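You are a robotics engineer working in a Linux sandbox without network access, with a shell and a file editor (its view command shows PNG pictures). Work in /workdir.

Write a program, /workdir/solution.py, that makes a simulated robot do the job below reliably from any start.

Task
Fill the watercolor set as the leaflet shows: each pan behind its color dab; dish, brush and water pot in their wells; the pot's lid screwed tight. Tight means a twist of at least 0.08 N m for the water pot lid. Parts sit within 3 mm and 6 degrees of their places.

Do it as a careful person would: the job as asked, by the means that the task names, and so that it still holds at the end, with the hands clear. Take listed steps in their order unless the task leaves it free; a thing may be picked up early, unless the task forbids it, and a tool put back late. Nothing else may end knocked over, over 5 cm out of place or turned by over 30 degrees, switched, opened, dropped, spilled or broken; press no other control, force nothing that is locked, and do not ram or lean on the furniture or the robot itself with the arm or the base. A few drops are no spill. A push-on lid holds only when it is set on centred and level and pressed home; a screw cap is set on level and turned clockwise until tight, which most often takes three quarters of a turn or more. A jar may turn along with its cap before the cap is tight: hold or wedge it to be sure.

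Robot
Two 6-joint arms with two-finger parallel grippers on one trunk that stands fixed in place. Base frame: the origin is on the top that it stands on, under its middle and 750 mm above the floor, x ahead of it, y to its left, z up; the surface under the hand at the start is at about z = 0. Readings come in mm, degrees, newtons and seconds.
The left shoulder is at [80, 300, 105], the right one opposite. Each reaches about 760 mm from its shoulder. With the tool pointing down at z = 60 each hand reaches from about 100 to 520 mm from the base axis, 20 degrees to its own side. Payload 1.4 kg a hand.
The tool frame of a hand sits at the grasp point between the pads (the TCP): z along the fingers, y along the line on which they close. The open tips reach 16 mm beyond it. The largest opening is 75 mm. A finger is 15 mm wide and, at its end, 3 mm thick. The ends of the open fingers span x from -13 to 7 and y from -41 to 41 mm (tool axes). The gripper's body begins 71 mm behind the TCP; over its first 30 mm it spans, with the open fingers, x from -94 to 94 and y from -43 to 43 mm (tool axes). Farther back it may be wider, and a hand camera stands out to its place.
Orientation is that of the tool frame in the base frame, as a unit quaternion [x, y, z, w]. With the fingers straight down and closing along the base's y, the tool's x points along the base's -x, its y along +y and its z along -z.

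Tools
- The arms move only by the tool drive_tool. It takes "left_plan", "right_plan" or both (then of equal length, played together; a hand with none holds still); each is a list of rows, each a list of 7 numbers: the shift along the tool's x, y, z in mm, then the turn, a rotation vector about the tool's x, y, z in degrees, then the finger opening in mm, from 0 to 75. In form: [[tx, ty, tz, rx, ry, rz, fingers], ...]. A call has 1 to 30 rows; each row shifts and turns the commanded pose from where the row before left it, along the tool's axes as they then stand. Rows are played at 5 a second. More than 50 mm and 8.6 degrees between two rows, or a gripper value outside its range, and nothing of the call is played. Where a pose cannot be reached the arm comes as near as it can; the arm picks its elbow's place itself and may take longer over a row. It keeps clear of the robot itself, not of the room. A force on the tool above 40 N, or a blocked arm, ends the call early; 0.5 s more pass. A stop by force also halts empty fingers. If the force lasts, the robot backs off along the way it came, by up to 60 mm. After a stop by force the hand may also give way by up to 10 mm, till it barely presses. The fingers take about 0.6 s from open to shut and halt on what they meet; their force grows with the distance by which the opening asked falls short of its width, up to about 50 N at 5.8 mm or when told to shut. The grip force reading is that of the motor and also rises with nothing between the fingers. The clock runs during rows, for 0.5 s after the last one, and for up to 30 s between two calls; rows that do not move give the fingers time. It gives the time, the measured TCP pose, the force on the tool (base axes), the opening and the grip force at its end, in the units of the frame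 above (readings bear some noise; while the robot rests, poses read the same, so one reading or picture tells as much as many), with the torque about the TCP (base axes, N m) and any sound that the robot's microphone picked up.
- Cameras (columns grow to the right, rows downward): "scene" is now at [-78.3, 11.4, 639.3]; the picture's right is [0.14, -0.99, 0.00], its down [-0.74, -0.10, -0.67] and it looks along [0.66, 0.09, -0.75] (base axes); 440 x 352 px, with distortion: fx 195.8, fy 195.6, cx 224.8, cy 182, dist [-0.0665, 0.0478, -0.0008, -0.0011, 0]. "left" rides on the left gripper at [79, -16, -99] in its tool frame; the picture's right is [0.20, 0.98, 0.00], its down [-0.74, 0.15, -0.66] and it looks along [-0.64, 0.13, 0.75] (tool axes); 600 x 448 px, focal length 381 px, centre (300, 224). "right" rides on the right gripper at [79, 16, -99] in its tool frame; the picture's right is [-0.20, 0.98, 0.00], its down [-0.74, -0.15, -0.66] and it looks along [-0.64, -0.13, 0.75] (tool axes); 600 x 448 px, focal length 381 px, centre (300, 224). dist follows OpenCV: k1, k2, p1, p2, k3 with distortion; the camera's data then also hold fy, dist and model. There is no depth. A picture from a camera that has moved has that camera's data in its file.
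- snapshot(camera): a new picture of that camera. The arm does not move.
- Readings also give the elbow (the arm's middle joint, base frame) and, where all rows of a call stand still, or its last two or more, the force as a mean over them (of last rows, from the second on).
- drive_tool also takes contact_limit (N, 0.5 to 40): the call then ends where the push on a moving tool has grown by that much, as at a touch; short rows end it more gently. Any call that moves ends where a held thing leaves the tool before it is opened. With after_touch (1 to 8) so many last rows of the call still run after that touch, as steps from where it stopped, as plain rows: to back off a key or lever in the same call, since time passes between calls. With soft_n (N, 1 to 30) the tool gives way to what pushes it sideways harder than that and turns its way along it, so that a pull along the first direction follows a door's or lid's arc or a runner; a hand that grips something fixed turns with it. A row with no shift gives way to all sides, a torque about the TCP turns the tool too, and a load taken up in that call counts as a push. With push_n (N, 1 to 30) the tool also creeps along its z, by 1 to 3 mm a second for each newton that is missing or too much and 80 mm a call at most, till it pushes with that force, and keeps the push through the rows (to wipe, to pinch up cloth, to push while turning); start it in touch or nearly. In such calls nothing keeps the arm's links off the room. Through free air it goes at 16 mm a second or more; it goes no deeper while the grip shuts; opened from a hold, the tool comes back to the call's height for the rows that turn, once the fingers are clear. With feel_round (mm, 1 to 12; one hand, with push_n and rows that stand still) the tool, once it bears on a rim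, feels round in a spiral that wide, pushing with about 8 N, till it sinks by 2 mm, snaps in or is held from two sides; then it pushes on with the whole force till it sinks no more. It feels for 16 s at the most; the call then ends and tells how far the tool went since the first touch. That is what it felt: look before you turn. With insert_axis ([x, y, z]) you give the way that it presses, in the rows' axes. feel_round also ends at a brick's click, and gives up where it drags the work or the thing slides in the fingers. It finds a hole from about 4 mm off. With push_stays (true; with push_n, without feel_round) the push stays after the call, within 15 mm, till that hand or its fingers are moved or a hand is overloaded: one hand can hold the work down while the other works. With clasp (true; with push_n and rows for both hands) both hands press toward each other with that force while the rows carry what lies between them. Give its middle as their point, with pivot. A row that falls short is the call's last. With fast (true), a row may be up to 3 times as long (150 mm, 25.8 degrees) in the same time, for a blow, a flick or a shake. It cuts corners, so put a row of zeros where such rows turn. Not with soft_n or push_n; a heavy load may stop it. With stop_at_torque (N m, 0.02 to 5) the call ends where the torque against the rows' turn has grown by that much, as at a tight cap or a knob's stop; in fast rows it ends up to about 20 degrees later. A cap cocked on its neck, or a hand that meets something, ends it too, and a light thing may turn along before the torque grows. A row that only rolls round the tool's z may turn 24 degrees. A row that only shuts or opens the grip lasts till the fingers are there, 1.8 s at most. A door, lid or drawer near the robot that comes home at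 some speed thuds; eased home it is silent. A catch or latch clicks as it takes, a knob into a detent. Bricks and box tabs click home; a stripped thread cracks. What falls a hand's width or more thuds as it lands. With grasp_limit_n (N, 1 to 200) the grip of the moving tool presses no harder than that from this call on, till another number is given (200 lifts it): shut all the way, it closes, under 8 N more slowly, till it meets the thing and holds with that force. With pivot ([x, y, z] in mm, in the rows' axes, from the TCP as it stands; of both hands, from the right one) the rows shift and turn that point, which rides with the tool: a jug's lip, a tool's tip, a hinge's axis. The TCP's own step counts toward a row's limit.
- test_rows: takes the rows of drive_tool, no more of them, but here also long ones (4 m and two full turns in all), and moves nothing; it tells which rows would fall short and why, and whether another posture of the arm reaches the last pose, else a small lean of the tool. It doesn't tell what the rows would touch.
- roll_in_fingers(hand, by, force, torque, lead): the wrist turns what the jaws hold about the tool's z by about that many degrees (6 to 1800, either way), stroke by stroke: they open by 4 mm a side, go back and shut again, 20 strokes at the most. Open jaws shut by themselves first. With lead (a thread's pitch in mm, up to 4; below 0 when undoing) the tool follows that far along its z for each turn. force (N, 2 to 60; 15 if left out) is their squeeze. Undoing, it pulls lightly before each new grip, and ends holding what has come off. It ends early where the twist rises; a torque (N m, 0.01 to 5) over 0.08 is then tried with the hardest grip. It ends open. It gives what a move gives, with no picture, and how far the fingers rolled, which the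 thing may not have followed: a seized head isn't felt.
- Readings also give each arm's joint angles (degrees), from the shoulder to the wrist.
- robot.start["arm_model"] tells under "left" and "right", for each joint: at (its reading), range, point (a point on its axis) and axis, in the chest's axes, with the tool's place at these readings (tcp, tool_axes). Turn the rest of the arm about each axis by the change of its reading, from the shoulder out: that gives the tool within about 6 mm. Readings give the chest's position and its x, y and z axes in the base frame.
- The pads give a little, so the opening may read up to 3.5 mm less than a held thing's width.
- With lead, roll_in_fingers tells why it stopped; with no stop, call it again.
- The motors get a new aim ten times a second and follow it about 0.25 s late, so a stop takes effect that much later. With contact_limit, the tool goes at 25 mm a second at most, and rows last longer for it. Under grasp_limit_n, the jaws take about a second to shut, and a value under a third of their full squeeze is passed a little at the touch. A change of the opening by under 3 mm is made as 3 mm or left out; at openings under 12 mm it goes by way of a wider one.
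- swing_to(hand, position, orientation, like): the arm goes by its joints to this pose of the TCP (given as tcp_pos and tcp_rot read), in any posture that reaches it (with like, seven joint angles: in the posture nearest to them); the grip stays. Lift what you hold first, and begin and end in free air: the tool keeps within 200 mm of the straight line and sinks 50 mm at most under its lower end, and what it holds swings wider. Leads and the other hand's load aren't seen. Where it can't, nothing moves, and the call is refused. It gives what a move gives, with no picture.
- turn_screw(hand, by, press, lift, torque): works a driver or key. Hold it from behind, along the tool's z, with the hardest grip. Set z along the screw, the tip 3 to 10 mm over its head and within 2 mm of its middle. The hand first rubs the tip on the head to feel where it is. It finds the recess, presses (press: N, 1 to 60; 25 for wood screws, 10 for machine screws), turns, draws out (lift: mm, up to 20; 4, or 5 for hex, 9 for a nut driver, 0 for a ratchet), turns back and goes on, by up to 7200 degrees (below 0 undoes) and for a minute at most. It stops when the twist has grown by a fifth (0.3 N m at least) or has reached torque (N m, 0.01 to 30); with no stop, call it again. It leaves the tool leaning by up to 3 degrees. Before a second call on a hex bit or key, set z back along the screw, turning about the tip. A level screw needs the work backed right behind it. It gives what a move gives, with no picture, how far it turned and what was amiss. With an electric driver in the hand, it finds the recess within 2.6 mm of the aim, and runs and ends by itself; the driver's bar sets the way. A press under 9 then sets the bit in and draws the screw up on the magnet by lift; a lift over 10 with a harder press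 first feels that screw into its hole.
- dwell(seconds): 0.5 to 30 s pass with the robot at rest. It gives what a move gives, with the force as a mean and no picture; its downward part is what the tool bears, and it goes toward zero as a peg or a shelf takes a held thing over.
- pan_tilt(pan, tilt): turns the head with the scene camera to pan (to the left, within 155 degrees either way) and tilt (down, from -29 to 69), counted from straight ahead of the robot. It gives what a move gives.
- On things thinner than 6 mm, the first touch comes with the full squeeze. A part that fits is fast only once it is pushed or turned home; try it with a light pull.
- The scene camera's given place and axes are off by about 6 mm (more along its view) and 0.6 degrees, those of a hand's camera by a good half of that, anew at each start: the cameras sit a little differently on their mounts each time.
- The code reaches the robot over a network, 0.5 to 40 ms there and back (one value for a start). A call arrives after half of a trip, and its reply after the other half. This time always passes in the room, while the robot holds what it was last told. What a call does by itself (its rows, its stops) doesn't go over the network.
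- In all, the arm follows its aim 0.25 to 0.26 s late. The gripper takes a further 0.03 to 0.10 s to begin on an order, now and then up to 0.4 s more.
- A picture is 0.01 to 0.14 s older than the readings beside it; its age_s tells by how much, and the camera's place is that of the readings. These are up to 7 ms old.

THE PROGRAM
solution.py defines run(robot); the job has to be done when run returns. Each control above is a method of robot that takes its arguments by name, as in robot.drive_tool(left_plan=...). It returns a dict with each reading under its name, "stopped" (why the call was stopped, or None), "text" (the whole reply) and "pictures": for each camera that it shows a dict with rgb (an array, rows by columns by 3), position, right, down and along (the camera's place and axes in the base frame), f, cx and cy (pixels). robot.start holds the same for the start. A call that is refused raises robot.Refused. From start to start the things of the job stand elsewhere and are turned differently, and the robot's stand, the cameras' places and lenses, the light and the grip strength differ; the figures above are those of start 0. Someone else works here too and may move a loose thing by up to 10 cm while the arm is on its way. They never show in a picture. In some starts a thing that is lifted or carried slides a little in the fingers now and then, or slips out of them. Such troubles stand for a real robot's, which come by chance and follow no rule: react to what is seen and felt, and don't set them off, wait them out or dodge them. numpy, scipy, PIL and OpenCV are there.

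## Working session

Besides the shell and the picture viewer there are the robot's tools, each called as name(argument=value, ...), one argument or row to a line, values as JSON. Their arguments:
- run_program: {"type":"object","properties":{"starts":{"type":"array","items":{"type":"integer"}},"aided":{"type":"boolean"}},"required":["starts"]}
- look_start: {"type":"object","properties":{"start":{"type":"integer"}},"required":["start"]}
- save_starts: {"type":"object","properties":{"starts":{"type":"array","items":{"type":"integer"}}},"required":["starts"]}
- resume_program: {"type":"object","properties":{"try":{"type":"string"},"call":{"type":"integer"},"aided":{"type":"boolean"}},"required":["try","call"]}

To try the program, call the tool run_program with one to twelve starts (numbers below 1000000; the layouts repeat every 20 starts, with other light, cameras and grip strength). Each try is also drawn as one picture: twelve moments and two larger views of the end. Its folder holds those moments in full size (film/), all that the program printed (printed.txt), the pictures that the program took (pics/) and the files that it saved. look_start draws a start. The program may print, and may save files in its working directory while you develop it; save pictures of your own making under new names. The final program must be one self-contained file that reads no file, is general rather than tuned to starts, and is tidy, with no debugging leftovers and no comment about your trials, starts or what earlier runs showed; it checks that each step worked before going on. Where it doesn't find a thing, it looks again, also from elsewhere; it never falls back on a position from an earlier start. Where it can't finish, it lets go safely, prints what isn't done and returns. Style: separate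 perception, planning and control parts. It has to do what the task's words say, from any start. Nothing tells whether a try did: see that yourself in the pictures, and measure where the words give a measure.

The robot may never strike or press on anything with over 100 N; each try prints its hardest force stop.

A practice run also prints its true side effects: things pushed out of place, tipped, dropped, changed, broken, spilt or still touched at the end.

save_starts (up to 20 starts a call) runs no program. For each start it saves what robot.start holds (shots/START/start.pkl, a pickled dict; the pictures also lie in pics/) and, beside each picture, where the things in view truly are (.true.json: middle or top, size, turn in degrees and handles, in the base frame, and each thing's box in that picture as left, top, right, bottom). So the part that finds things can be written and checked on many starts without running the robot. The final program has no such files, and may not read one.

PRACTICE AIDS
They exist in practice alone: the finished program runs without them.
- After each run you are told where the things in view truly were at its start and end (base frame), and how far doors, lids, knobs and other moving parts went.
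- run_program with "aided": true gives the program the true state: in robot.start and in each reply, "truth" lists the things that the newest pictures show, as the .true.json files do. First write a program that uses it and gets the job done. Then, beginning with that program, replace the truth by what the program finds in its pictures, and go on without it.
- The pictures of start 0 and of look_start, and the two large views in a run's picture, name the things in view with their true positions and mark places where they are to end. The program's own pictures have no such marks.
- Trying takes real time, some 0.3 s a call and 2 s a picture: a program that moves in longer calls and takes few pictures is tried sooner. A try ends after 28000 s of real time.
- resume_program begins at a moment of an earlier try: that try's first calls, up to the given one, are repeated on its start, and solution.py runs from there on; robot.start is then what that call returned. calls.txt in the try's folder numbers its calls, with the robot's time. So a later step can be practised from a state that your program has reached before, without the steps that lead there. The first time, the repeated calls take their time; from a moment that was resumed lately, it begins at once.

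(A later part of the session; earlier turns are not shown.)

```bash
cd /workdir; cat src/p7*.py src/p8*.py
```

```text
# ======================================================================================
# Control: one arm
# ======================================================================================

class Arm:
    """Drives one arm by true tool poses in the set frame, and takes calibrated pictures with its camera."""

    def __init__(self, robot, hand, base):
        self.robot, self.hand = robot, hand
        self.chain = Chain(robot.start["arm_model"][hand], np.array(robot.start["chest position"]))
        self.calibration = Calibration(self.chain, base)
        self._read(robot.start)
        self.aim, self.opening = self.reading, self.gap
        self.load, self.held = None, None  # the part in the fingers, and its pose in the tool frame
        self.lens = robot.start["pictures"][hand]
        axes = Rotation.from_matrix(np.array([self.lens[name] for name in ("right", "down", "along")]).T).as_matrix()
        self.mount = inverse(self.reading) @ pose(self.lens["position"], axes)
        self.board_color = np.array([90.0, 100.0, 95.0])
        self.foot = place_points(base, self.chain.foot * (1, 1, 0))
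        side = np.sign(self.chain.foot[1])
        outward = side * np.degrees(np.arcsin(np.clip((300 - side * self.foot[1]) / 220, 0.1, 0.9)))
        self.parking = flat_pose(*self.foot, outward) @ pose((220, 0, 130), pointing_down(0, 5))
        inward = np.degrees(np.arctan2(-self.foot[1], -self.foot[0])) / 2
        self._midway = flat_pose(*self.foot, inward) @ pose((330, 0, 55), pointing_down(inward / -2, 5))
        self.fixes = 0  # how many pictures have calibrated the arm
        self._rough = inverse(base), np.eye(4)

    def _read(self, reply):
        hand = self.hand
        self.reading = pose(reply[f"{hand}_tcp_pos"], Rotation.from_quat(reply[f"{hand}_tcp_rot"]).as_matrix())
        self.gap = reply[f"{hand}_finger_gap"]
        self.force, self.torque = np.array(reply[f"{hand}_wrist_force"]), np.array(reply[f"{hand}_ft_torque"])

    @property
    def tool(self):
        return self.calibration.true_pose(self.reading)

    @property
    def yaw(self):
        return np.degrees(np.arctan2(-self.tool[1, 0], -self.tool[0, 0]))

    def room(self, tools):
        """By about how many degrees each of a stack of tool poses keeps within the arm's reach."""
        return self.chain.solve(self._rough[0] @ tools @ self._rough[1])[1]

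    def joints_for(self, tools):
        return self.chain.solve(self._rough[0] @ tools @ self._rough[1])[0]

    def tool_for(self, joints):
        return inverse(self._rough[0]) @ self.chain.forward(joints)[0] @ inverse(self._rough[1])

    def drive(self, aims, opening=None, step=30.0, swing=8.0, **options):
        """Commands the arm through these readings and lets it come to rest; tells whether it got through."""
        self.opening = float(self.opening if opening is None else np.clip(opening, 0, FULL_OPENING))
        rows, before = [], self.reading
        for aim in aims:
            twist = twist_between(self.aim, aim)
            count = int(np.ceil(max(np.linalg.norm(twist[:3]) / step, np.linalg.norm(twist[3:]) / swing, 0.01)))
            for _ in range(count):
                axes = self.aim[:3, :3]
                rows.append([*map(float, np.r_[twist[:3] @ axes, twist[3:] @ axes] / count), self.opening])
                self.aim = nudged(self.aim, twist / count)
        rows.append([0.0] * 6 + [self.opening])
        for some in np.array_split(rows, int(np.ceil(len(rows) / 30))):
            reply = self.robot.drive_tool(**{f"{self.hand}_plan": some.tolist()}, **options)
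            self._read(reply)
            if reply["stopped"]:
                self.aim = self.reading
                break
        self.calibration.moved(apart(before, self.reading)[0] + 3 * apart(before, self.reading)[1])
        return not reply["stopped"]

    def follow(self, tools, opening=None, **options):
        return self.drive([self.calibration.reading_for(tool) for tool in tools], opening, **options)

    def trust_reading(self, share):
        """Takes this share of the present lag for lasting, so that later commands make up for it."""
        self.aim = nudged(self.aim, share * twist_between(self.aim, self.reading))

    def settle(self, tool, distance=1.2, angle=0.8, **options):
        """Corrects the soft arm's lag until the tool is this near to the pose."""
        for _ in range(3):
            if np.all(np.less(apart(self.tool, tool), (distance, angle))):
                break
            if apart(self.aim, self.calibration.reading_for(tool))[0] < 0.1:
                self.trust_reading(0.7)
            if not self.follow([tool], **options):
                break

    def grip(self, force):
        self.drive([], 0, grasp_limit_n=force)

    def snapshot(self):
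        return self.robot.snapshot(camera=self.hand)["pictures"][self.hand]

    def calibrate_mount(self):
        """Finds the camera's place on the hand from the fingers' outlines at several openings."""
        shots = [(self.lens, self.robot.start[f"{self.hand}_finger_gap"])]
        for opening in (70, 50, Lookouts.GAP):
            self.drive([], opening)
            shots.append((self.snapshot(), self.gap))
        self.mount = find_mount(shots, self.mount)

    def picture(self, solids):
        """A picture with its true camera pose, and whether landmarks (not hidden by the solids) bore that out."""
        tool = self.tool
        picture = Picture(self.snapshot(), tool @ self.mount)

        def block_with_hand(load_too):
            pieces = [(piece, 1.2) for piece in finger_pieces(self.load_width() if self.load else self.gap)]
            if self.load and load_too:
                pieces.append((place_points(self.held, self.load.shape.corners), 3.0))
            picture.blockers = [Solid(place_points(tool, corners), margin) for corners, margin in pieces]

        block_with_hand(True)
        fit = locate(picture, self.calibration.doubt(self.reading), solids)
        located = fit.support > 0.68 and fit.count >= 25 if self.fixes > 2 else fit.support > 0.78 and fit.count >= 120
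        if located:
            self.fixes += 1
            self.calibration.learn(self.reading, inverse(fit.pose) @ tool, fit.information)
            self._rough = self.calibration.rough_reading(self._midway)
            tool = inverse(fit.pose) @ tool
            picture.camera = tool @ self.mount
        block_with_hand(False)
        return picture, located

    def measure_load(self, picture):
        """Finds how the load lies in the fingers; it can slide along their faces and turn between them."""
        shape, tool = self.load.shape, picture.camera @ inverse(self.mount)
        axes = np.kron(np.eye(2), tool[:3, :3])
        fast, slid = (fit_part(picture, shape, tool @ self.held, axes @ deviations @ axes.T, reaches)
                      for deviations, reaches in ((spread([0.25] * 3, [0.5] * 3), (4, 2)),
                                                  (spread([3, 0.8, 3], [1.5, 8, 2]), (16, 12, 8, 4, 2))))
        fit = fast if fast.support > slid.support - 0.04 else slid
        if fit.support > 0.6:
            self.held = inverse(tool) @ fit.pose
        return fit

    def has_load(self):
        return self.load is not None and self.gap > max(self.load_width() - 6, 3)

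    @property
    def load_pose(self):
        return self.tool @ self.held

    def load_width(self):
        return np.ptp(place_points(self.held, self.load.shape.corners)[:, 1])


# ======================================================================================
# Control: the job
# ======================================================================================

class Setback(Exception):
    """A step did not work; the job looks at the scene again and goes on from there."""


class Job:
    ATTEMPTS = 8
    LIFT = 16.0  # a load waits this high over its well

    def __init__(self, robot, base):
        self.scene = Scene()
        self.arms = [Arm(robot, hand, base) for hand in ("left", "right")]
        self.planner = Planner(self.scene, self.arms)
        self.lookouts = {}
        self.busy = None  # the arm that is not parked
        self.unseen = Lookouts.LIKELIHOOD.copy()
        self.lid_tight = False

    # ---- moving and looking

    def use(self, arm):
        if self.busy not in (None, arm):
            self.travel(self.busy, self.busy.parking, Lookouts.GAP)
        self.busy = arm

    def travel(self, arm, tool, opening=None):
        self.use(arm)
        if not arm.follow(self.planner.route(arm, tool, opening or arm.gap), opening):
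            raise Setback("the arm was stopped on its way")

    def look(self, arm):
        picture, located = arm.picture(self.scene.solids(1.5))
        if not located and arm.fixes < 3:
            return
        ground = Ground(picture, arm.board_color)
        arm.board_color = ground.board_color
        if arm.load:
            arm.measure_load(picture)
            ground.hide(place_points(picture.camera @ inverse(arm.mount) @ arm.held, arm.load.shape.corners))
        self.scene.observe(ground)

    def visit(self, arm, index):
        lookouts = self.lookouts[arm]
        self.travel(arm, lookouts.tools[index], Lookouts.GAP)
        self.look(arm)
        self.unseen[lookouts.shows[index]] *= 0.05

    def prepare(self):
        """Draws both hands back, then calibrates each arm on views of the holder from several sides."""
        for arm in self.arms:
            arm.follow([shifted(arm.tool, -100 * X_AXIS)])
            arm.calibrate_mount()
            arm.follow(self.planner.route(arm, arm.parking, arm.gap))
        for arm in self.arms:
            self.lookouts[arm] = Lookouts(arm, self.planner)
            for index in self.lookouts[arm].around_holder(10):
                self.visit(arm, index)
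                if arm.fixes >= 5:
                    break
            self.lookouts[arm] = Lookouts(arm, self.planner)

    def take_stock(self, looks):
        """Confirms the parts that are in doubt, and takes up to so many looks for those that are missing."""
        scene = self.scene
        for step in range(looks + 16):
            if scene.lost:
                self.unseen = Lookouts.LIKELIHOOD + 30 * sum(Lookouts.near(place, 70) for place in scene.lost)
                scene.lost.clear()
            doubtful = [part for part in scene.parts if not part.confirmed]
            if doubtful:
                self.inspect(min(doubtful, key=lambda part: np.linalg.norm(part.middle - self.busy.tool[:3, 3])))
            elif step < looks and any(scene.is_missing(seat.shape) for seat in scene.seats):
                self.visit(*self.best_lookout(self.unseen))
            else:
                return

    def best_lookout(self, weights, tried=()):
        """The arm and the lookout that show most of these weights, unlike those tried."""
        worths = [self.lookouts[arm].worths(weights, [index for other, index in tried if other is arm])
                  * (1 if arm is self.busy else 0.6) for arm in self.arms]
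        side = np.argmax([worth.max() for worth in worths])
        return self.arms[side], worths[side].argmax()

    def inspect(self, part):
        """Makes sure of a part's pose with a close look, or else forgets the part."""
        tried = []
        for _ in range(3):
            weights = Lookouts.near(part.middle, 45 if part.shape is BRUSH else 20)
            for other in self.scene.parts:
                weights += 0.15 * Lookouts.near(other.middle, 20) * (not other.confirmed)
            tried.append(self.best_lookout(weights, tried))
            self.visit(*tried[-1])
            if part.confirmed or part not in self.scene.parts:
                return
        self.scene.forget(part)

    # ---- handling

    def pick(self, part, seat, move):
        arm, shape = move.arm, part.shape
        opening = self.planner.widest_opening(arm, move.start @ move.grip, part, move.width, 25)
        self.travel(arm, move.start @ move.grip @ pose(-UP * Planner.HOVER), opening)
        part.range = np.inf
        self.look(arm)
        if (self.scene.part_for(seat) is not part or not part.confirmed
                or np.any(np.greater(shape.apart(part.pose, move.start), 8))):
            raise Setback(f"the {shape.name} is not as it was seen before")
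        start = shape.nearest_turn(part.pose, move.start)
        tool = start @ move.grip
        arm.settle(tool @ pose(-UP * (shape.height - shape.grip_height + 10)), 2.0, 1.5)
        arm.settle(tool, contact_limit=12)
        arm.grip(shape.grip_force)
        if not -4.5 < arm.gap - move.width < 2.5:
            arm.drive([], opening)
            arm.follow([tool @ pose(-UP * Planner.HOVER)])
            part.range = np.inf
            raise Setback(f"the fingers missed the {shape.name}")
        twist = twist_between(inverse(move.grip), inverse(arm.tool) @ start)
        arm.load, arm.held = part, nudged(inverse(move.grip), twist * (1, 0, 1, 0, 1, 0))
        self.scene.take(part)
        if not arm.follow([shifted(tool, UP * 25)]):
            raise Setback(f"the {shape.name} could not be lifted")

    def carry(self, arm, frame):
        """Brings the load to this pose and sees there how it lies in the fingers."""
        self.travel(arm, frame @ inverse(arm.held))
        self.look_at_load(arm)

    def look_at_load(self, arm):
        if not arm.has_load():
            raise Setback(f"the {arm.load.shape.name} has slipped out of the fingers")
        self.look(arm)

    def insert(self, arm, seat, target):
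        """Feels the load into its seat, and tries another corner if it hangs on the rim."""
        tried = []
        while ways := [signs for signs in self.planner.ways_in(arm, seat, target) if signs not in tried]:
            tried.append(ways[0])
            above, *path = [frame @ inverse(arm.held) for frame in self.planner.entry(seat, target, ways[0])]
            arm.settle(above)
            arm.follow(path, step=2.5, swing=3.0)
            self.look_at_load(arm)
            distance, angle = seat.shape.apart(arm.load_pose, target)
            if distance < 2.0 and angle < 3.5:
                return
            arm.follow([shifted(arm.tool, UP * (seat.depth + 5))])
            self.carry(arm, shifted(target, UP * (seat.depth - seat.travel + self.LIFT)))
        raise Setback(f"the {seat.shape.name} does not go in")

    def lay(self, arm, target):
        """Lowers the load onto what it is to rest on."""
        tool = target @ inverse(arm.held)
        arm.settle(shifted(tool, UP * 5))
        arm.settle(tool, contact_limit=12)

    def let_go(self, arm, expected):
        part = arm.load
        arm.drive([], self.planner.widest_opening(arm, arm.tool, part, arm.load_width(), 13))
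        arm.load = None
        self.scene.put(part, expected)

    def draw_back(self, arm):
        """Takes the open hand off a part and looks at what it has left."""
        lifted = shifted(arm.tool, UP * 12)
        arm.follow([lifted, lifted @ pose(UP * (12 - Planner.HOVER))])
        arm.drive([], arm.opening + 15)
        self.look(arm)

    def transfer(self, part, seat, move):
        arm, target = move.arm, move.target
        self.pick(part, seat, move)
        self.carry(arm, shifted(target, UP * (self.LIFT + (seat.depth - seat.travel if move.rest is None else 0))))
        if move.rest is not None:
            self.lay(arm, target)
        elif seat.shape is BRUSH:  # the fingers are wider than its slot; its thin tip needs the least room
            self.lay(arm, target @ pose((0.7, 0, 2.5)))
        else:
            self.insert(arm, seat, target)
        if move.rest is None and seat.shape is LID:
            self.let_go(arm, target)
            self.screw(arm, seat)
        else:
            self.let_go(arm, target if move.rest is None else move.rest)
        self.draw_back(arm)

    def screw(self, arm, seat):
        """Turns the lid clockwise, stroke by stroke, until it resists twice in a row; the well holds the pot."""
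        lid, yaws = self.scene.part_for(seat), self.planner.stroke(arm, seat)
        height, resisted, opening = lid.pose[2, 3] - seat.goal[2, 3], False, 2 * LID.half[1] + 14
        for _ in range(1500 // (6 * len(yaws)) if len(yaws) > 4 else 0):
            way_back = [yaw for yaw in yaws[::-1] if yaw > arm.yaw] or yaws[:1]
            arm.follow([Planner.lid_grip(seat, yaw, height) for yaw in way_back], opening)
            arm.settle(Planner.lid_grip(seat, yaws[0], height), 1.5, 1.5)
            arm.grip(LID.grip_force)
            if abs(arm.gap - 2 * LID.half[1]) > 4:
                break
            sinking = np.maximum(height - (yaws[0] - np.array(yaws)) * LID_LEAD / 360, 0) - 1.5
            free = arm.follow([Planner.lid_grip(seat, *step) for step in zip(yaws, sinking)], stop_at_torque=0.22)
            turned = yaws[0] - arm.yaw
            height = max(height - turned * LID_LEAD / 360, 0)
            arm.drive([], opening)
            if resisted and not free and turned < 30:
                self.lid_tight = True
                break
            resisted = not free
        arm.drive([], opening)
        lid.pose, lid.range = shifted(seat.goal, UP * height), np.inf

    def recover(self):
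        """Frees the hand after a setback: sets its load down on the board, or notes where it was lost."""
        arm, part = self.busy, self.busy.load
        if arm.has_load() and (spot := self.planner.spot_for_load(arm)) is not None:
            try:
                arm.follow([shifted(arm.tool, UP * 15)])
                self.carry(arm, shifted(spot, UP * self.LIFT))
                self.lay(arm, spot)
            except Setback as setback:
                print(setback)
        if arm.has_load():
            self.let_go(arm, arm.load_pose)
            self.draw_back(arm)
        elif part:
            self.scene.put(part, arm.load_pose)
            self.scene.forget(part)
            arm.load = None
            arm.follow([shifted(arm.tool, UP * 25)])

    def is_done(self, seat):
        return self.scene.is_filled(seat) and (seat.shape is not LID or self.lid_tight)

    def fill(self, seat):
        for _ in range(self.ATTEMPTS):
            try:
                self.take_stock(30 if self.scene.lost or self.scene.is_missing(seat.shape) else 0)
                part = self.scene.part_for(seat)
                if part is None or self.is_done(seat):
                    return
                move = self.planner.move(part, seat, self.busy)
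                if move is None:
                    part.range = np.inf
                else:
                    self.transfer(part, seat, move)
            except Setback as setback:
                print(f"{seat.name}: {setback}")
                self.recover()

    def finish(self):
        self.travel(self.busy, self.busy.parking, Lookouts.GAP)


def run(robot):
    holder = find_holder(robot.start["pictures"]["scene"])
    job = Job(robot, inverse(holder))
    job.prepare()
    for seat in job.scene.seats:
        job.fill(seat)
    job.finish()
    print("not done:", [seat.name for seat in job.scene.seats if not job.is_done(seat)])
```

```bash
cd /workdir/dev; cat devtrace.py cfg.py wrapper.py sm.sh ds.py t7.py ed.py
```

```text
"""dev-only logging around sol.py"""
import sys, time, pickle, copy, traceback, functools
import numpy as np
import sol
from sol import *
np.set_printoptions(precision=1, suppress=True, linewidth=200)
NAMES={'large watercolor pan':PAN,'square water pot':POT,'small mixing dish':DISH,'short wash brush':BRUSH,'water pot lid':LID}
class G: f=None; n=0; truth=None; origin=None; looks=[]; t=0; pic=0; job=None; t0=time.time()
def log(*a):
    print(f'[{G.n:3d} {G.t:5.0f}s]',*a,file=G.f,flush=True)
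def strip(r):
    r=dict(r)
    if 'pictures' in r: r['pictures']={k:{a:b for a,b in v.items() if a!='rgb'} for k,v in r['pictures'].items()}
    return r
class Rec:
    def __init__(s,robot):
        s.robot=robot; s.start=robot.start; s.Refused=robot.Refused; s.calls=[]
        s.note(robot.start)
    def note(s,r):
        t=r.get('truth')
        if t:
            G.truth=t if isinstance(t,list) else t.get('things',t)
            if G.origin is None:
                for x in G.truth:
                    if x['name']=='short wash brush': G.origin=np.array([x['centre'][0]-124.3,x['centre'][1],0])
                for x in G.truth:
                    if x['name']=='wooden pan holder': G.origin=np.array([x['centre'][0],x['centre'][1],0])
        G.t=r.get('t',G.t)
    def __getattr__(s,name):
        def call(**k):
            r=getattr(s.robot,name)(**k); G.n+=1
            s.calls.append((name,k,strip(r))); s.note(r)
            if name=='snapshot': G.pic+=1
            if r.get('stopped'): log('   STOP',name,str(r['stopped'])[:150])
            if 'sound' in r.get('text','').lower() or 'heard' in r.get('text','').lower(): log('   SOUND',[l for l in r['text'].split('\n') if 'sound' in l.lower() or 'heard' in l.lower()])
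            return r
        return call
def true_near(shape,mid):
    if not G.truth or G.origin is None: return None
    c=[(np.linalg.norm(np.array(x['centre'])-G.origin-mid),i) for i,x in enumerate(G.truth) if NAMES.get(x['name']) is shape]
    if not c: return None
    d,i=min(c); x=G.truth[i]
    return (np.array(x['centre'])-G.origin,x['yaw'],x['tilt']) if d<25 else None
def desc(shape,fr):
    m=place_points(fr,shape.middle); yaw=np.degrees(np.arctan2(fr[1,0],fr[0,0])); tilt=angle_between(fr[:3,2],UP)
    s=f'{shape.name} {m} y{yaw:.0f} t{tilt:.0f}'
    t=true_near(shape,m)
    if t:
        dy=(yaw-t[1]+45)%90-45
        s+=f' ERR{m-t[0]} dy{0 if shape.round else dy:.1f} tt{t[2]}'
    return s
def wrap(cls,name,before=None,after=None):
    old=getattr(cls,name)
    @functools.wraps(old)
    def new(self,*a,**k):
        c=before(self,*a,**k) if before else None
        t=time.process_time()
        r=old(self,*a,**k)
        if after: after(self,r,c,time.process_time()-t,*a,**k)
        return r
    setattr(cls,name,new)
def install():
    old=sol.locate
    def locate(p,d,s):
        G.fit=old(p,d,s); return G.fit
    sol.locate=locate
    def b_look(job,arm):
        G.job=job
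        return {p:(p.pose.copy(),p.range) for p in job.scene.parts}, arm.tool, (None if arm.held is None else arm.held.copy())
    def a_look(job,r,c,dt,arm):
        old,tool,held=c; f=G.fit
        log(f'look {arm.hand} pic{G.pic} at {arm.tool[:3,3]} sup {f.support:.2f} n {f.count} corr {twist_between(tool,arm.tool)} cpu {dt:.1f} parts {len(job.scene.parts)}')
        for p in job.scene.parts:
            if p not in old: log('     new',desc(p.shape,p.pose),f'r{p.range:.0f}')
            elif p.range!=old[p][1] and (old[p][1]==np.inf or p.range<190 and ground_height(*p.middle[:2])<25 or p.shape.apart(p.pose,old[p][0])[0]>3): log('     upd',desc(p.shape,p.pose),f'r{p.range:.0f}')
        for p in old:
            if p not in job.scene.parts: log('     GONE',desc(p.shape,p.pose))
        if arm.load: log('     held',desc(arm.load.shape,G.camera@inverse(arm.mount)@arm.held),'d',twist_between(held,arm.held),f'sup {G.hfit.support:.2f} n {G.hfit.count}')
        G.looks.append(dict(pic=G.pic,n=G.n,hand=arm.hand,camera=G.camera,mount=arm.mount,gap=arm.gap,board=arm.board_color,before=[(p.shape.name,*old[p]) for p in old],
            after=[(p.shape.name,p.pose,p.range,p.paint.total,p.paint.weight) for p in job.scene.parts],load=arm.load and arm.load.shape.name,held0=held,held=arm.held,truth=G.truth,origin=G.origin,
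            dabs=[(s.dab.total,s.dab.weight) for s in job.scene.seats[:12]]))
    wrap(Job,'look',b_look,a_look)
    def a_pic(arm,r,c,dt,*a): G.camera=r[0].camera
    wrap(Arm,'picture',None,a_pic)
    old_fp=sol.fit_part
    def a_ml(arm,r,c,dt,*a): G.hfit=r
    wrap(Arm,'measure_load',None,a_ml)
    def a_move(pl,m,c,dt,part,seat,*a,**k):
        if m is None: log('PLAN none',seat and seat.name); return
        t0,t1=m.start@m.grip,m.target@m.grip
        log(f'PLAN {seat and seat.name}: {m.arm.hand} w{m.width} {desc(part.shape,part.pose)} tilt {angle_between(t0[:3,2],-UP):.0f}->{angle_between(t1[:3,2],-UP):.0f} rest {None if m.rest is None else m.rest[:3,3]} cpu {dt:.1f}')
    wrap(Planner,'move',None,a_move)
    def a_settle(arm,r,c,dt,tool,*a,**k): log(f'   settle {G.n-c} calls err {twist_between(tool,arm.tool)} F {arm.force}')
    wrap(Arm,'settle',lambda *a,**k:G.n,a_settle)
    def a_follow(arm,r,c,dt,tools,*a,**k):
        if len(tools)>1: log(f'   follow {len(tools)} err {twist_between(tools[-1],arm.tool)} F {arm.force} gap {arm.gap}'+(f' T {arm.torque[2]:.2f} yaw {arm.yaw:.0f}' if 'stop_at_torque' in k else ''))
    wrap(Arm,'follow',None,a_follow)
    wrap(Arm,'grip',None,lambda arm,*a,**k: log(f'   grip gap {arm.gap}'))
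    wrap(Arm,'calibrate_mount',lambda arm:arm.mount,lambda arm,r,c,dt: log('mount',twist_between(c,arm.mount)))
    wrap(Job,'let_go',lambda job,arm,e: log('   release',twist_between(e,arm.tool@arm.held)))
    wrap(Job,'fill',lambda job,seat:(save_state(job),log('FILL',seat.name)))
    wrap(Job,'recover',lambda job,*a: log('RECOVER',sys.exc_info()[1]))
def save_state(job):
    robots=[a.robot for a in job.arms]; L=job.lookouts
    for a in job.arms: a.robot=None
    job.lookouts={}
    class Pk(pickle.Pickler):
        def persistent_id(s,o): return o.name if isinstance(o,Shape) else None
    Pk(open(f'state_{G.n}.pkl','wb')).dump((job,G.origin))
    job.lookouts=L
    for a,r in zip(job.arms,robots): a.robot=r
def load_state(path,robot):
    SH={s.name:s for s in (PAN,DISH,BRUSH,POT,LID)}
    class Un(pickle.Unpickler):
        def persistent_load(s,n): return SH[n]
    job,G.origin=Un(open(path,'rb')).load()
    for a in job.arms: a.robot=robot
    for a in job.arms: job.lookouts[a]=Lookouts(a,job.planner)
    return job
def run(robot,main=None):
    G.f=open('log.txt','w'); install(); rec=Rec(robot)
    try:
        import cfg
        cfg.main(rec)
    except Exception:
        traceback.print_exc(file=G.f); traceback.print_exc(limit=-3)
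    finally:
        log('END real',round(time.time()-G.t0),'cpu',round(time.process_time())); G.f.flush()
        pickle.dump(dict(start=dict(robot.start),calls=rec.calls,looks=G.looks),open('rec.pkl','wb'))
import sol
def main(robot): sol.run(robot)
import sys
sys.path.insert(0, '/workdir/dev')
import devtrace
def run(robot):
    devtrace.run(robot)
#!/bin/bash
# summary of runs
for d in /workdir/runs/$1*; do echo "== $(basename $d): $(tail -1 $d/log.txt) | looks $(grep -c '] look' $d/log.txt) gone $(grep -c GONE $d/log.txt) plans $(grep -c PLAN $d/log.txt) rests $(grep PLAN $d/log.txt | grep -vc 'rest None')"; cut -c1-160 $d/printed.txt | tail -${2:-8}; grep -E "STOP|SOUND" $d/log.txt | grep -v "torque against" | cut -c1-170 | head -${2:-8}; done
import pickle,glob,cv2,os,functools
from sol import *
from dbg import draw
from mont import mont
np.set_printoptions(precision=2,suppress=True,linewidth=200)
SH={s.name:s for s in (PAN,DISH,BRUSH,POT,LID)}
NAMES={'large watercolor pan':PAN,'square water pot':POT,'small mixing dish':DISH,'short wash brush':BRUSH,'water pot lid':LID}
@functools.cache
def rec(run):
    d=glob.glob(f'/workdir/runs/{run}')[0]
    r=pickle.load(open(d+'/rec.pkl','rb')); r['dir']=d; r['by']={l['pic']:l for l in r['looks']}; r['files']=sorted((f for f in glob.glob(d+'/pics/*.png') if '/000_' not in f),key=lambda f:int(os.path.basename(f).split('_')[0])); return r
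def data(run,pic):
    r=rec(run); l=r['by'][pic]
    snaps=[i+1 for i,c in enumerate(r['calls']) if c[0]=='snapshot']; n=snaps[pic-1]
    d=dict(r['calls'][n-1][2]['pictures'][l['hand']]); d['rgb']=cv2.imread(r['files'][pic-1])[:,:,::-1].copy(); return d
def pic(run,k):
    l=rec(run)['by'][k]; P=Picture(data(run,k),l['camera']); tool=l['camera']@inverse(l['mount'])
    gap=l['gap'] if not l['load'] else np.ptp(place_points(l['held'],SH[l['load']].corners)[:,1])
    P.blockers=[Solid(place_points(tool,c),1.2) for c in finger_pieces(gap)]
    return P,l
def overlay(P,parts,col=(0,255,0),im=None):
    for sh,fr in parts:
        im=draw(P,sh.edges(place_points(inverse(fr),P.eye)).placed(fr),col,im)
    return P.rgb.astype('u1') if im is None else im
def crop(P,im,pt,r=60,z=3):
    u=P.project(pt).astype(int); im=np.pad(im,((r*3,r*3),(r*3,r*3),(0,0))); u=np.clip(u,-r,[600+r,448+r])+3*r
    return cv2.resize(im[u[1]-r:u[1]+r,u[0]-r:u[0]+r],None,fx=z,fy=z,interpolation=cv2.INTER_CUBIC)
def truths(l):
    out=[]
    for x in l['truth'] or []:
        sh=NAMES.get(x['name'])
        if sh is None: continue
        mid=np.array(x['centre'])-l['origin']
        if sh is BRUSH: mid=mid+[0.3,0,0]
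        R=turn((0,0,x['yaw']+(90 if sh is PAN else 0)))
        out.append((sh,sh.at(mid,R),x['tilt'] if sh is not BRUSH else 0))
    return out
def share(P,sh,fr,others=()):
    pts=sh.edges(place_points(inverse(fr),P.eye)).placed(fr).points
    pts=pts[pts[:,2]>ground_height(*place_points(fr,sh.middle)[:2])-1]
    s=P.shows(pts)&in_sight(pts,P.eye,[HOLDER_SOLID]+[Solid(place_points(f,o.corners),0) for o,f,_ in others if f is not fr])
    return s.mean() if len(pts) else 0
from ds import *
import sys
run=sys.argv[1]; ims=[]
for k in map(int,sys.argv[2:]):
    P,l=pic(run,k); im=overlay(P,[(SH[a[0]],a[1]) for a in l['after'] if np.linalg.norm(a[1][:3,3]-P.eye)<330])
    if l['load']: im=overlay(P,[(SH[l['load']],l['camera']@inverse(l['mount'])@l['held'])],(255,0,255),im)
    ims.append(im)
mont(ims,'/workdir/v/a.png',min(3,len(ims)) if len(ims)!=4 else 2,1,sys.argv[2:])
def sub(f,a,b,cnt=1):
    f=__import__('glob').glob('/workdir/src/'+f+'*.py')[0]
    s=open(f).read(); assert a in s,(f,a); open(f,'w').write(s.replace(a,b,cnt))
```

```bash
cd /workdir; cat runs/011_start1/printed.txt; grep -n -E "FILL|PLAN|RECOVER|STOP|SOUND" runs/011_start1/log.txt | cut -c1-200
```

```text
pan 3 of the back row: the pan is not as it was seen before
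brush: the fingers missed the brush
water pot: the fingers missed the water pot
not done: ['pan 1 of the back row', 'water pot', 'lid']
32:[ 37    66s] FILL pan 1 of the back row
123:[101   189s] PLAN pan 1 of the back row: left w22.0 pan [ 14.9 319.7  19.4] y13 t0 ERR[-0.1 -0.3  0.4] dy0.5 tt0 tilt 0->0 rest None cpu 0.0
145:[121   221s] FILL pan 2 of the back row
146:[121   221s] PLAN pan 2 of the back row: left w32.0 pan [ 95.4 190.3  18.8] y14 t0 ERR[ 0.4  0.3 -0.2] dy-0.5 tt0 tilt 0->0 rest None cpu 0.0
172:[145   268s] FILL pan 3 of the back row
173:[145   268s] PLAN pan 3 of the back row: left w32.0 pan [  12.3 -200.6   18.6] y80 t0 ERR[ 0.3 -0.6 -0.4] dy-0.0 tt0 tilt 10->10 rest None cpu 0.0
179:[148   277s] RECOVER the pan is not as it was seen before
193:[158   290s] PLAN pan 3 of the back row: left w32.0 pan [  20.3 -271.5   18.8] y81 t0 ERR[ 0.3 -0.5 -0.2] dy-0.4 tt0 tilt 30->30 rest None cpu 0.0
212:[175   320s] FILL pan 4 of the back row
213:[175   320s] PLAN pan 4 of the back row: left w32.0 pan [-65.  190.1  19.5] y171 t0 ERR[-0.   0.1  0.5] dy-0.4 tt0 tilt 0->0 rest None cpu 0.0
233:[195   360s] FILL pan 5 of the back row
234:[195   360s] PLAN pan 5 of the back row: left w32.0 pan [112.3 247.4  19.1] y97 t0 ERR[0.3 0.4 0.1] dy-0.1 tt0 tilt 10->10 rest None cpu 0.0
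254:[213   389s] FILL pan 6 of the back row
255:[213   389s] PLAN pan 6 of the back row: left w32.0 pan [ -65.3 -190.5   18.7] y-5 t0 ERR[-0.3 -0.5 -0.3] dy-0.1 tt0 tilt 0->0 rest None cpu 0.0
275:[233   418s] FILL pan 1 of the front row
276:[233   418s] PLAN pan 1 of the front row: left w22.0 pan [-65.  255.2  19.1] y-4 t0 ERR[-0.   0.2  0.1] dy0.0 tt0 tilt 0->0 rest None cpu 0.0
294:[251   444s] FILL pan 2 of the front row
295:[251   444s] PLAN pan 2 of the front row: left w32.0 pan [  96.6 -188.7   18.8] y161 t0 ERR[ 1.6  1.3 -0.2] dy0.9 tt0 tilt 10->10 rest None cpu 0.0
321:[274   486s] FILL pan 3 of the front row
322:[274   486s] PLAN pan 3 of the front row: left w32.0 pan [ 15.5 190.6  18.6] y160 t0 ERR[ 0.5  0.6 -0.4] dy0.0 tt0 tilt 0->0 rest None cpu 0.0
341:[295   521s] FILL pan 4 of the front row
342:[295   521s] PLAN pan 4 of the front row: left w32.0 pan [ 95.5 320.5  18.6] y22 t0 ERR[ 0.5  0.5 -0.4] dy0.0 tt0 tilt 0->0 rest None cpu 0.0
360:[314   561s] FILL pan 5 of the front row
361:[314   561s] PLAN pan 5 of the front row: left w32.0 pan [-64.6 320.2  18.7] y-173 t0 tilt 0->0 rest None cpu 0.0
379:[334   602s] FILL pan 6 of the front row
380:[334   602s] PLAN pan 6 of the front row: left w32.0 pan [ 14.7 255.1  18.8] y168 t0 ERR[-0.3  0.1 -0.2] dy0.3 tt0 tilt 0->0 rest None cpu 0.0
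398:[355   639s] FILL dish
399:[355   639s] PLAN dish: right w52.0 dish [-111.  -351.7   20.1] y-6 t0 ERR[0.  0.3 0.1] dy0.0 tt0 tilt 0->0 rest None cpu 0.0
418:[374   675s] FILL brush
419:[374   675s] PLAN brush: left w8.0 brush [124.5   0.6  22.9] y-90 t0 ERR[ 0.5  0.6 -0.1] dy-0.0 tt15 tilt 0->0 rest None cpu 0.0
436:[394   710s] PLAN brush: left w8.0 brush [-53.5  48.1  43.9] y-89 t5 ERR[-0.5  9.1 14.9] dy0.5 tt15 tilt 5->0 rest None cpu 0.0
443:[402   722s] RECOVER the fingers missed the brush
451:[406   728s] FILL water pot
452:[406   728s] PLAN water pot: left w36.0 water pot [-153.1 -265.3   17.9] y-31 t91 ERR[-1.1 -0.3 -0.1] dy22.9 tt90 tilt 31->40 rest [ -65. -190.   12.] cpu 0.9
459:[417   746s] RECOVER the fingers missed the water pot
466:[423   755s] FILL lid
467:[423   755s] PLAN lid: right w33.0 lid [  52.6 -429.7   18.6] y2 t0 ERR[-0.4  0.3  0.6] dy0.0 tt0 tilt 0->0 rest None cpu 0.0
```

```bash
cd /workdir; ls runs/011_start1 runs/011_start1/film | head -60
```

```text
runs/011_start1:
calls.txt
film
film.png
log.txt
pics
printed.txt
rec.pkl
solution.py
state_121.pkl
state_145.pkl
state_175.pkl
state_195.pkl
state_213.pkl
state_233.pkl
state_251.pkl
state_274.pkl
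state_295.pkl
state_314.pkl
state_334.pkl
state_355.pkl
state_37.pkl
state_374.pkl
state_406.pkl
state_423.pkl

runs/011_start1/film:
00_0s.png
01_44s.png
02_66s.png
03_110s.png
04_162s.png
05_241s.png
06_299s.png
07_416s.png
08_579s.png
09_755s.png
10_839s.png
11_959s.png
```

```bash
cd /workdir; sed -n 418,520p runs/011_start1/log.txt | cut -c1-190
```

```text
[374   675s] FILL brush
[374   675s] PLAN brush: left w8.0 brush [124.5   0.6  22.9] y-90 t0 ERR[ 0.5  0.6 -0.1] dy-0.0 tt15 tilt 0->0 rest None cpu 0.0
[376   685s]    follow 20 err [ 1.4 -0.9  0.1  0.  -0.2  0.2] F [-0.1 -0.4  0.2] gap 29.9
[377   690s]    follow 20 err [ 0.   0.3  0.5  0.2 -0.3  0.2] F [ 0.2  0.7 -0.1] gap 33.3
[378   690s] look left pic109 at [124.5   1.3  74.9] sup 0.91 n 90 corr [-0.  -0.  -0.4 -0.2  0.  -0. ] cpu 0.1 parts 16
[378   690s]      upd brush [124.4   0.5  22.5] y-90 t0 ERR[ 0.4  0.5 -0.5] dy0.1 tt15 r179
[379   691s]    settle 1 calls err [-0.9  0.4  0.2  0.1 -0.3  0. ] F [ 1.2 -0.4  1.2]
[381   694s]    settle 2 calls err [-0.1  0.9 -0.6  0.1 -0.3  0.1] F [ 0.2  0.8 -0.4]
[382   696s]    grip gap 7.0
[384   700s]    follow 12 err [ 1.6 -1.1  0.2  0.1  0.  -0.1] F [ 0.6 -1.  -0.4] gap 7.0
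[385   700s] look left pic110 at [-50.   40.7  63. ] sup 0.93 n 125 corr [ 0.3  0.9 -0.1  0.   0.1 -0. ] cpu 1.4 parts 15
[385   700s]      held brush [-49.9  39.7  50.3] y-90 t0 ERR[0.1 0.7 0.3] dy-0.3 tt15 d [-0.2  0.1 -0.2  0.  -0.1  0.2] sup 0.96 n 37
[387   703s]    settle 2 calls err [ 0.7 -0.8 -0.5  0.   0.1 -0.3] F [-0.1  0.4  0. ]
[390   706s]    settle 3 calls err [ 0.8 -0.3  1.   0.1 -0.2  0.2] F [ 0.5 -0.9 11.4]
[390   706s]    release [ 0.9 -1.   3.4  0.1 -0.2  0.2]
[392   709s]    follow 2 err [-0.3  0.  -2.9  0.3  0.1  0. ] F [ 0.9  0.  -0.8] gap 21.8
[394   710s] look left pic111 at [-51.5  40.4  81.3] sup 0.92 n 129 corr [-0.2  0.5  0.1 -0.   0.1  0.1] cpu 1.5 parts 16
[394   710s]      upd brush [-53.5  48.1  43.9] y-89 t5 ERR[-0.5  9.1 14.9] dy0.5 tt15 r179
[394   710s] PLAN brush: left w8.0 brush [-53.5  48.1  43.9] y-89 t5 ERR[-0.5  9.1 14.9] dy0.5 tt15 tilt 5->0 rest None cpu 0.0
[395   713s]    follow 3 err [ 0.9  0.4 -3.2 -0.   0.1  0. ] F [-0.7  1.4 -0.1] gap 33.0
[396   713s] look left pic112 at [-52.2  43.8  92.6] sup 0.93 n 125 corr [ 0.3 -0.3  0.1 -0.  -0.1 -0.1] cpu 1.7 parts 16
[396   713s]      upd brush [-53.6  48.5  47.2] y-89 t6 ERR[-0.6  9.5 18.2] dy0.5 tt15 r176
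[398   716s]    settle 2 calls err [-0.1  0.3 -1.  -0.2 -0.1  0.1] F [-0.9 -0.6 -0.8]
[399   717s]    settle 1 calls err [ 0.  -0.2 -1.1 -0.2 -0.2  0.1] F [0.1 0.2 0.3]
[400   720s]    grip gap 0.5
[402   722s] RECOVER the fingers missed the brush
[403   724s]    follow 7 err [ 0.2 -1.9 -0.9  0.2 -0.2  0.4] F [ 1.  -0.4 -0.6] gap 30.4
[404   724s] look left pic113 at [-139.7   79.1   99.3] sup 0.95 n 165 corr [ 0.1  0.9  0.2  0.  -0.  -0. ] cpu 2.3 parts 16
[404   724s]      new brush [-53.6  42.8  33.3] y-90 t0 ERR[-0.6  3.8  4.3] dy0.2 tt15 rinf
[404   724s]      GONE brush [-53.6  48.5  47.2] y-89 t6 ERR[-0.6  9.5 18.2] dy0.5 tt15
[405   728s]    follow 3 err [-0.6 -2.1 -1.1  0.3 -0.1  0.2] F [ 0.5 -0.2  0.1] gap 30.4
[406   728s] look left pic114 at [-140.6   78.    99. ] sup 0.95 n 148 corr [-0.   0.1  0.1 -0.  -0.   0. ] cpu 2.1 parts 16
[406   728s]      upd brush [-51.9  40.   29.3] y-90 t0 ERR[1.1 1.  0.3] dy0.0 tt15 r223
[406   728s] FILL water pot
[406   728s] PLAN water pot: left w36.0 water pot [-153.1 -265.3   17.9] y-31 t91 ERR[-1.1 -0.3 -0.1] dy22.9 tt90 tilt 31->40 rest [ -65. -190.   12.] cpu 0.9
[407   733s]    follow 19 err [ 19.3 152.3  18.6  -9.4  17.4  41.2] F [ 0.6  0.4 -0.6] gap 61.4
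[408   733s] look left pic115 at [-159.3 -104.5   81.6] sup 1.00 n 37 corr [ 0.1  0.3 -0.2  0.   0.   0.1] cpu 2.0 parts 16
[408   733s]      upd water pot [-152.7 -266.8   17.2] y124 t90 ERR[-0.7 -1.8 -0.8] dy-2.0 tt90 r283
[411   738s]    settle 3 calls err [ 16.  153.5  22.4  -9.5  16.7  41.4] F [ 0.1  0.6 -0.3]
[414   740s]    settle 3 calls err [  1.8 158.1  48.5  -9.5  16.7  41.4] F [-0.2  0.4 -1. ]
[415   744s]    grip gap 0.0
[417   746s] RECOVER the fingers missed the water pot
[418   750s]    follow 9 err [ -3.4 190.3  34.5  -9.6  16.7  40.7] F [-0.1 -1.2  0.3] gap 29.9
[419   750s] look left pic116 at [-144.   -50.2  160.4] sup 0.98 n 103 corr [-0.6 -0.5  0.9  0.  -0.1 -0.2] cpu 0.5 parts 16
[420   752s]    follow 11 err [-183.3  283.2   81.1  -38.3   11.9   21.7] F [ 0.1  0.6 -0.2] gap 29.9
[421   752s] look left pic117 at [-253.2   84.7  181.5] sup 0.90 n 219 corr [ 0.1  1.4  0.5 -0.4 -0.3  0.1] cpu 2.0 parts 16
[422   755s]    follow 17 err [-129.9  267.4   73.3  -40.4   -3.9  -14.3] F [-0.6  0.4 -1.1] gap 29.9
[423   755s] look left pic118 at [-269.9  107.4  173.3] sup 0.26 n 214 corr [0. 0. 0. 0. 0. 0.] cpu 1.9 parts 16
[423   755s] FILL lid
[423   755s] PLAN lid: right w33.0 lid [  52.6 -429.7   18.6] y2 t0 ERR[-0.4  0.3  0.6] dy0.0 tt0 tilt 0->0 rest None cpu 0.0
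[425   759s]    follow 27 err [-238.7 -160.2   22.9  -39.9  -27.2  -73.5] F [-1.1 -0.9  1.3] gap 29.9
[426   761s]    follow 6 err [-0.1  0.5  0.4  0.1 -0.3 -0.1] F [-0.1 -0.4  0.1] gap 58.0
[427   761s] look right pic119 at [  52.  -429.3   70.5] sup 1.00 n 23 corr [0. 0. 0. 0. 0. 0.] cpu 0.5 parts 15
[427   761s]      upd lid [  53.2 -429.5   19. ] y3 t0 ERR[0.2 0.5 1. ] dy0.0 tt0 r166
[429   763s]    settle 2 calls err [-0.1 -0.4 -0.6 -0.1  0.1  0.2] F [ 0.   0.6 -0.1]
[430   765s]    settle 1 calls err [-1.   0.   0.3 -0.1  0.1  0.3] F [0.9 0.1 0.5]
[431   766s]    grip gap 32.0
[433   772s]    follow 19 err [ 0.4  1.8 -0.5  0.2 -0.1 -0.1] F [-0.1 -1.7 -0.2] gap 32.0
[434   772s] look right pic120 at [ 39.7 -97.3  93.5] sup 0.97 n 136 corr [ 0.3 -0.1  0.  -0.   0.2 -0. ] cpu 1.1 parts 14
[434   772s]      held lid [ 38.8 -96.4  80.6] y135 t0 ERR[ 0.8 -0.4  0.6] dy0.0 tt0 d [ 0.1  0.1 -0.1  0.1  0.   0. ] sup 0.80 n 45
[437   776s]    settle 3 calls err [ 0.4  0.9 -1.5 -0.1  0.2  0.3] F [ 1.   0.1 -0.4]
[438   779s]    follow 5 err [ 0.1  0.3  1.2  0.1 -0.3 -0.3] F [ 0.8  0.4 -0.2] gap 32.0
[439   779s] look right pic121 at [ 38.7 -98.   74. ] sup 0.97 n 115 corr [-0.5  0.5  0.  -0.   0.1  0. ] cpu 1.8 parts 14
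[439   779s]      held lid [ 37.8 -97.2  61.1] y135 t0 ERR[ 0.8 -0.2  0.1] dy0.0 tt0 d [ 0.   0.  -0.1  0.  -0.1  0. ] sup 0.80 n 47
[439   779s]    release [-0.3  0.9 -0.2  0.1 -0.3 -0.2]
[441   786s]    settle 0 calls err [ 0.1 -0.4  0.5 -0.1  0.1  0.1] F [-0.2  1.2 -0.5]
[442   788s]    grip gap 0.0
[444   790s]    follow 2 err [ -0.6  -0.9 -22.2   0.   -0.    0. ] F [-0.7  0.  -1.2] gap 47.6
[446   791s] look right pic122 at [ 36.8 -99.1  92.8] sup 0.96 n 80 corr [-0.4  0.4 -0.1 -0.1  0.  -0. ] cpu 0.3 parts 14
[446   791s]      GONE lid [ 38.1 -98.1  61.3] y0 t0
[447   793s]    follow 5 err [  0.   -0.6 -22.3   0.3   0.1   0.1] F [ 1.2  1.5 -0.6] gap 29.4
[448   793s] look right pic123 at [  0.6 -80.8 102.9] sup 0.96 n 120 corr [ 0.6 -0.2  0.2 -0.   0.  -0. ] cpu 0.3 parts 14
[449   796s]    follow 7 err [ -0.4  -0.5 -22.6   0.   -0.2  -0.1] F [ 0.   1.3 -0.1] gap 29.4
[450   796s] look right pic124 at [ -36.  -160.4   77.1] sup 0.97 n 78 corr [-0.6  0.1 -0.2 -0.1 -0.   0.1] cpu 0.2 parts 14
[451   800s]    follow 16 err [ -0.5  -0.7 -21.    0.2  -0.3  -0.3] F [-1.4 -1.  -0.4] gap 29.4
[452   800s] look right pic125 at [  35.1 -121.3   79.4] sup 0.97 n 157 corr [ 0.6 -0.6  0.4 -0.1  0.  -0.1] cpu 2.8 parts 15
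[452   800s]      new pan [22.9 -5.9 37.5] y91 t95 ERR[-23.1  -1.9   6.5] dy0.2 tt0 rinf
[453   805s]    follow 7 err [ -1.9   1.8 -23.1  -0.1  -0.4  -0.2] F [1.3 0.8 0.4] gap 29.4
[454   805s] look right pic126 at [-36.4 -78.3 102. ] sup 0.93 n 206 corr [ 0.5 -0.1  0.1  0.   0.  -0. ] cpu 3.6 parts 15
[455   811s]    follow 9 err [ -1.9   0.4 -22.2   0.4   0.1   0.2] F [-1.3 -0.7  0.1] gap 29.4
[456   811s] look right pic127 at [-71.4   0.5 103. ] sup 0.95 n 176 corr [ 0.5  0.1  0.1 -0.  -0.  -0. ] cpu 1.7 parts 14
[456   811s]      GONE pan [22.9 -5.9 37.5] y91 t95 ERR[-23.1  -1.9   6.5] dy0.2 tt0
[457   818s]    follow 25 err [ -1.3   1.3 -21.2   0.   -0.3  -0.4] F [-1.1  0.3 -0.3] gap 29.4
[459   820s]    follow 21 err [-373.9  -18.3   51.8  -54.    -0.5   11.7] F [-0.1 -0.8 -0.7] gap 29.9
[460   820s] look left pic128 at [-268.9  141.7  151.8] sup 0.17 n 206 corr [0. 0. 0. 0. 0. 0.] cpu 2.4 parts 14
[462   824s]    follow 22 err [-264.2   62.2   52.2  -51.6   10.2   30.6] F [-0.8  0.7 -0.2] gap 29.9
[463   824s] look left pic129 at [-264.2  142.2  152.2] sup 0.19 n 195 corr [0. 0. 0. 0. 0. 0.] cpu 2.5 parts 14
[465   828s]    follow 20 err [-344.8  -99.8   55.5  -45.6    3.3   -5.7] F [ 0.3 -0.1 -0.1] gap 29.9
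[466   828s] look left pic130 at [-274.8  140.2  155.5] sup 0.20 n 201 corr [0. 0. 0. 0. 0. 0.] cpu 2.1 parts 14
[468   832s]    follow 22 err [-263.2   99.7   58.   -41.5    3.2   -9.9] F [0.2 0.6 0.5] gap 29.9
[469   832s] look left pic131 at [-263.2  139.7  158. ] sup 0.20 n 210 corr [0. 0. 0. 0. 0. 0.] cpu 2.6 parts 13
[470   835s]    follow 17 err [-266.4  -20.5   58.2  -40.7   11.1   11.5] F [1.3 0.1 1.2] gap 29.9
[471   835s] look left pic132 at [-266.4  139.5  158.2] sup 0.12 n 202 corr [0. 0. 0. 0. 0. 0.] cpu 2.6 parts 13
[473   840s]    follow 27 err [-258.6   11.9   68.8  -38.5  -33.1  -62.3] F [-0.9  0.5 -1.1] gap 29.9
[474   840s] look left pic133 at [-258.6  131.9  168.8] sup 0.22 n 211 corr [0. 0. 0. 0. 0. 0.] cpu 1.8 parts 13
[476   843s]    follow 19 err [-297.  -104.4   65.7  -49.5   -4.1    2.4] F [-0.4  0.6  0.5] gap 29.9
[477   843s] look left pic134 at [-262.   135.6  165.7] sup 0.21 n 209 corr [0. 0. 0. 0. 0. 0.] cpu 2.1 parts 13
[479   847s]    follow 21 err [-255.4  157.9   81.3  -38.5    9.5    6.3] F [-0.5  0.2 -0.1] gap 29.9
[480   847s] look left pic135 at [-255.4  117.9  181.3] sup 0.32 n 219 corr [0. 0. 0. 0. 0. 0.] cpu 1.4 parts 13
[482   850s]    follow 18 err [-246.5 -165.5   51.5  -42.   -18.1  -67.5] F [0.1 0.2 0.9] gap 29.9
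[483   854s]    follow 9 err [ -2.7   1.5 -23.    0.5  -0.1  -0.3] F [-0.7 -0.8  0.1] gap 29.4
[484   854s] look right pic136 at [  -2.3 -318.4   76.9] sup 1.00 n 42 corr [ 0.4  0.1 -0.1  0.1 -0.  -0.1] cpu 1.2 parts 13
[485   858s]    follow 7 err [ -1.3   0.7 -20.6   0.1  -0.4  -0.3] F [-0.6 -0.7  0.2] gap 29.4
```

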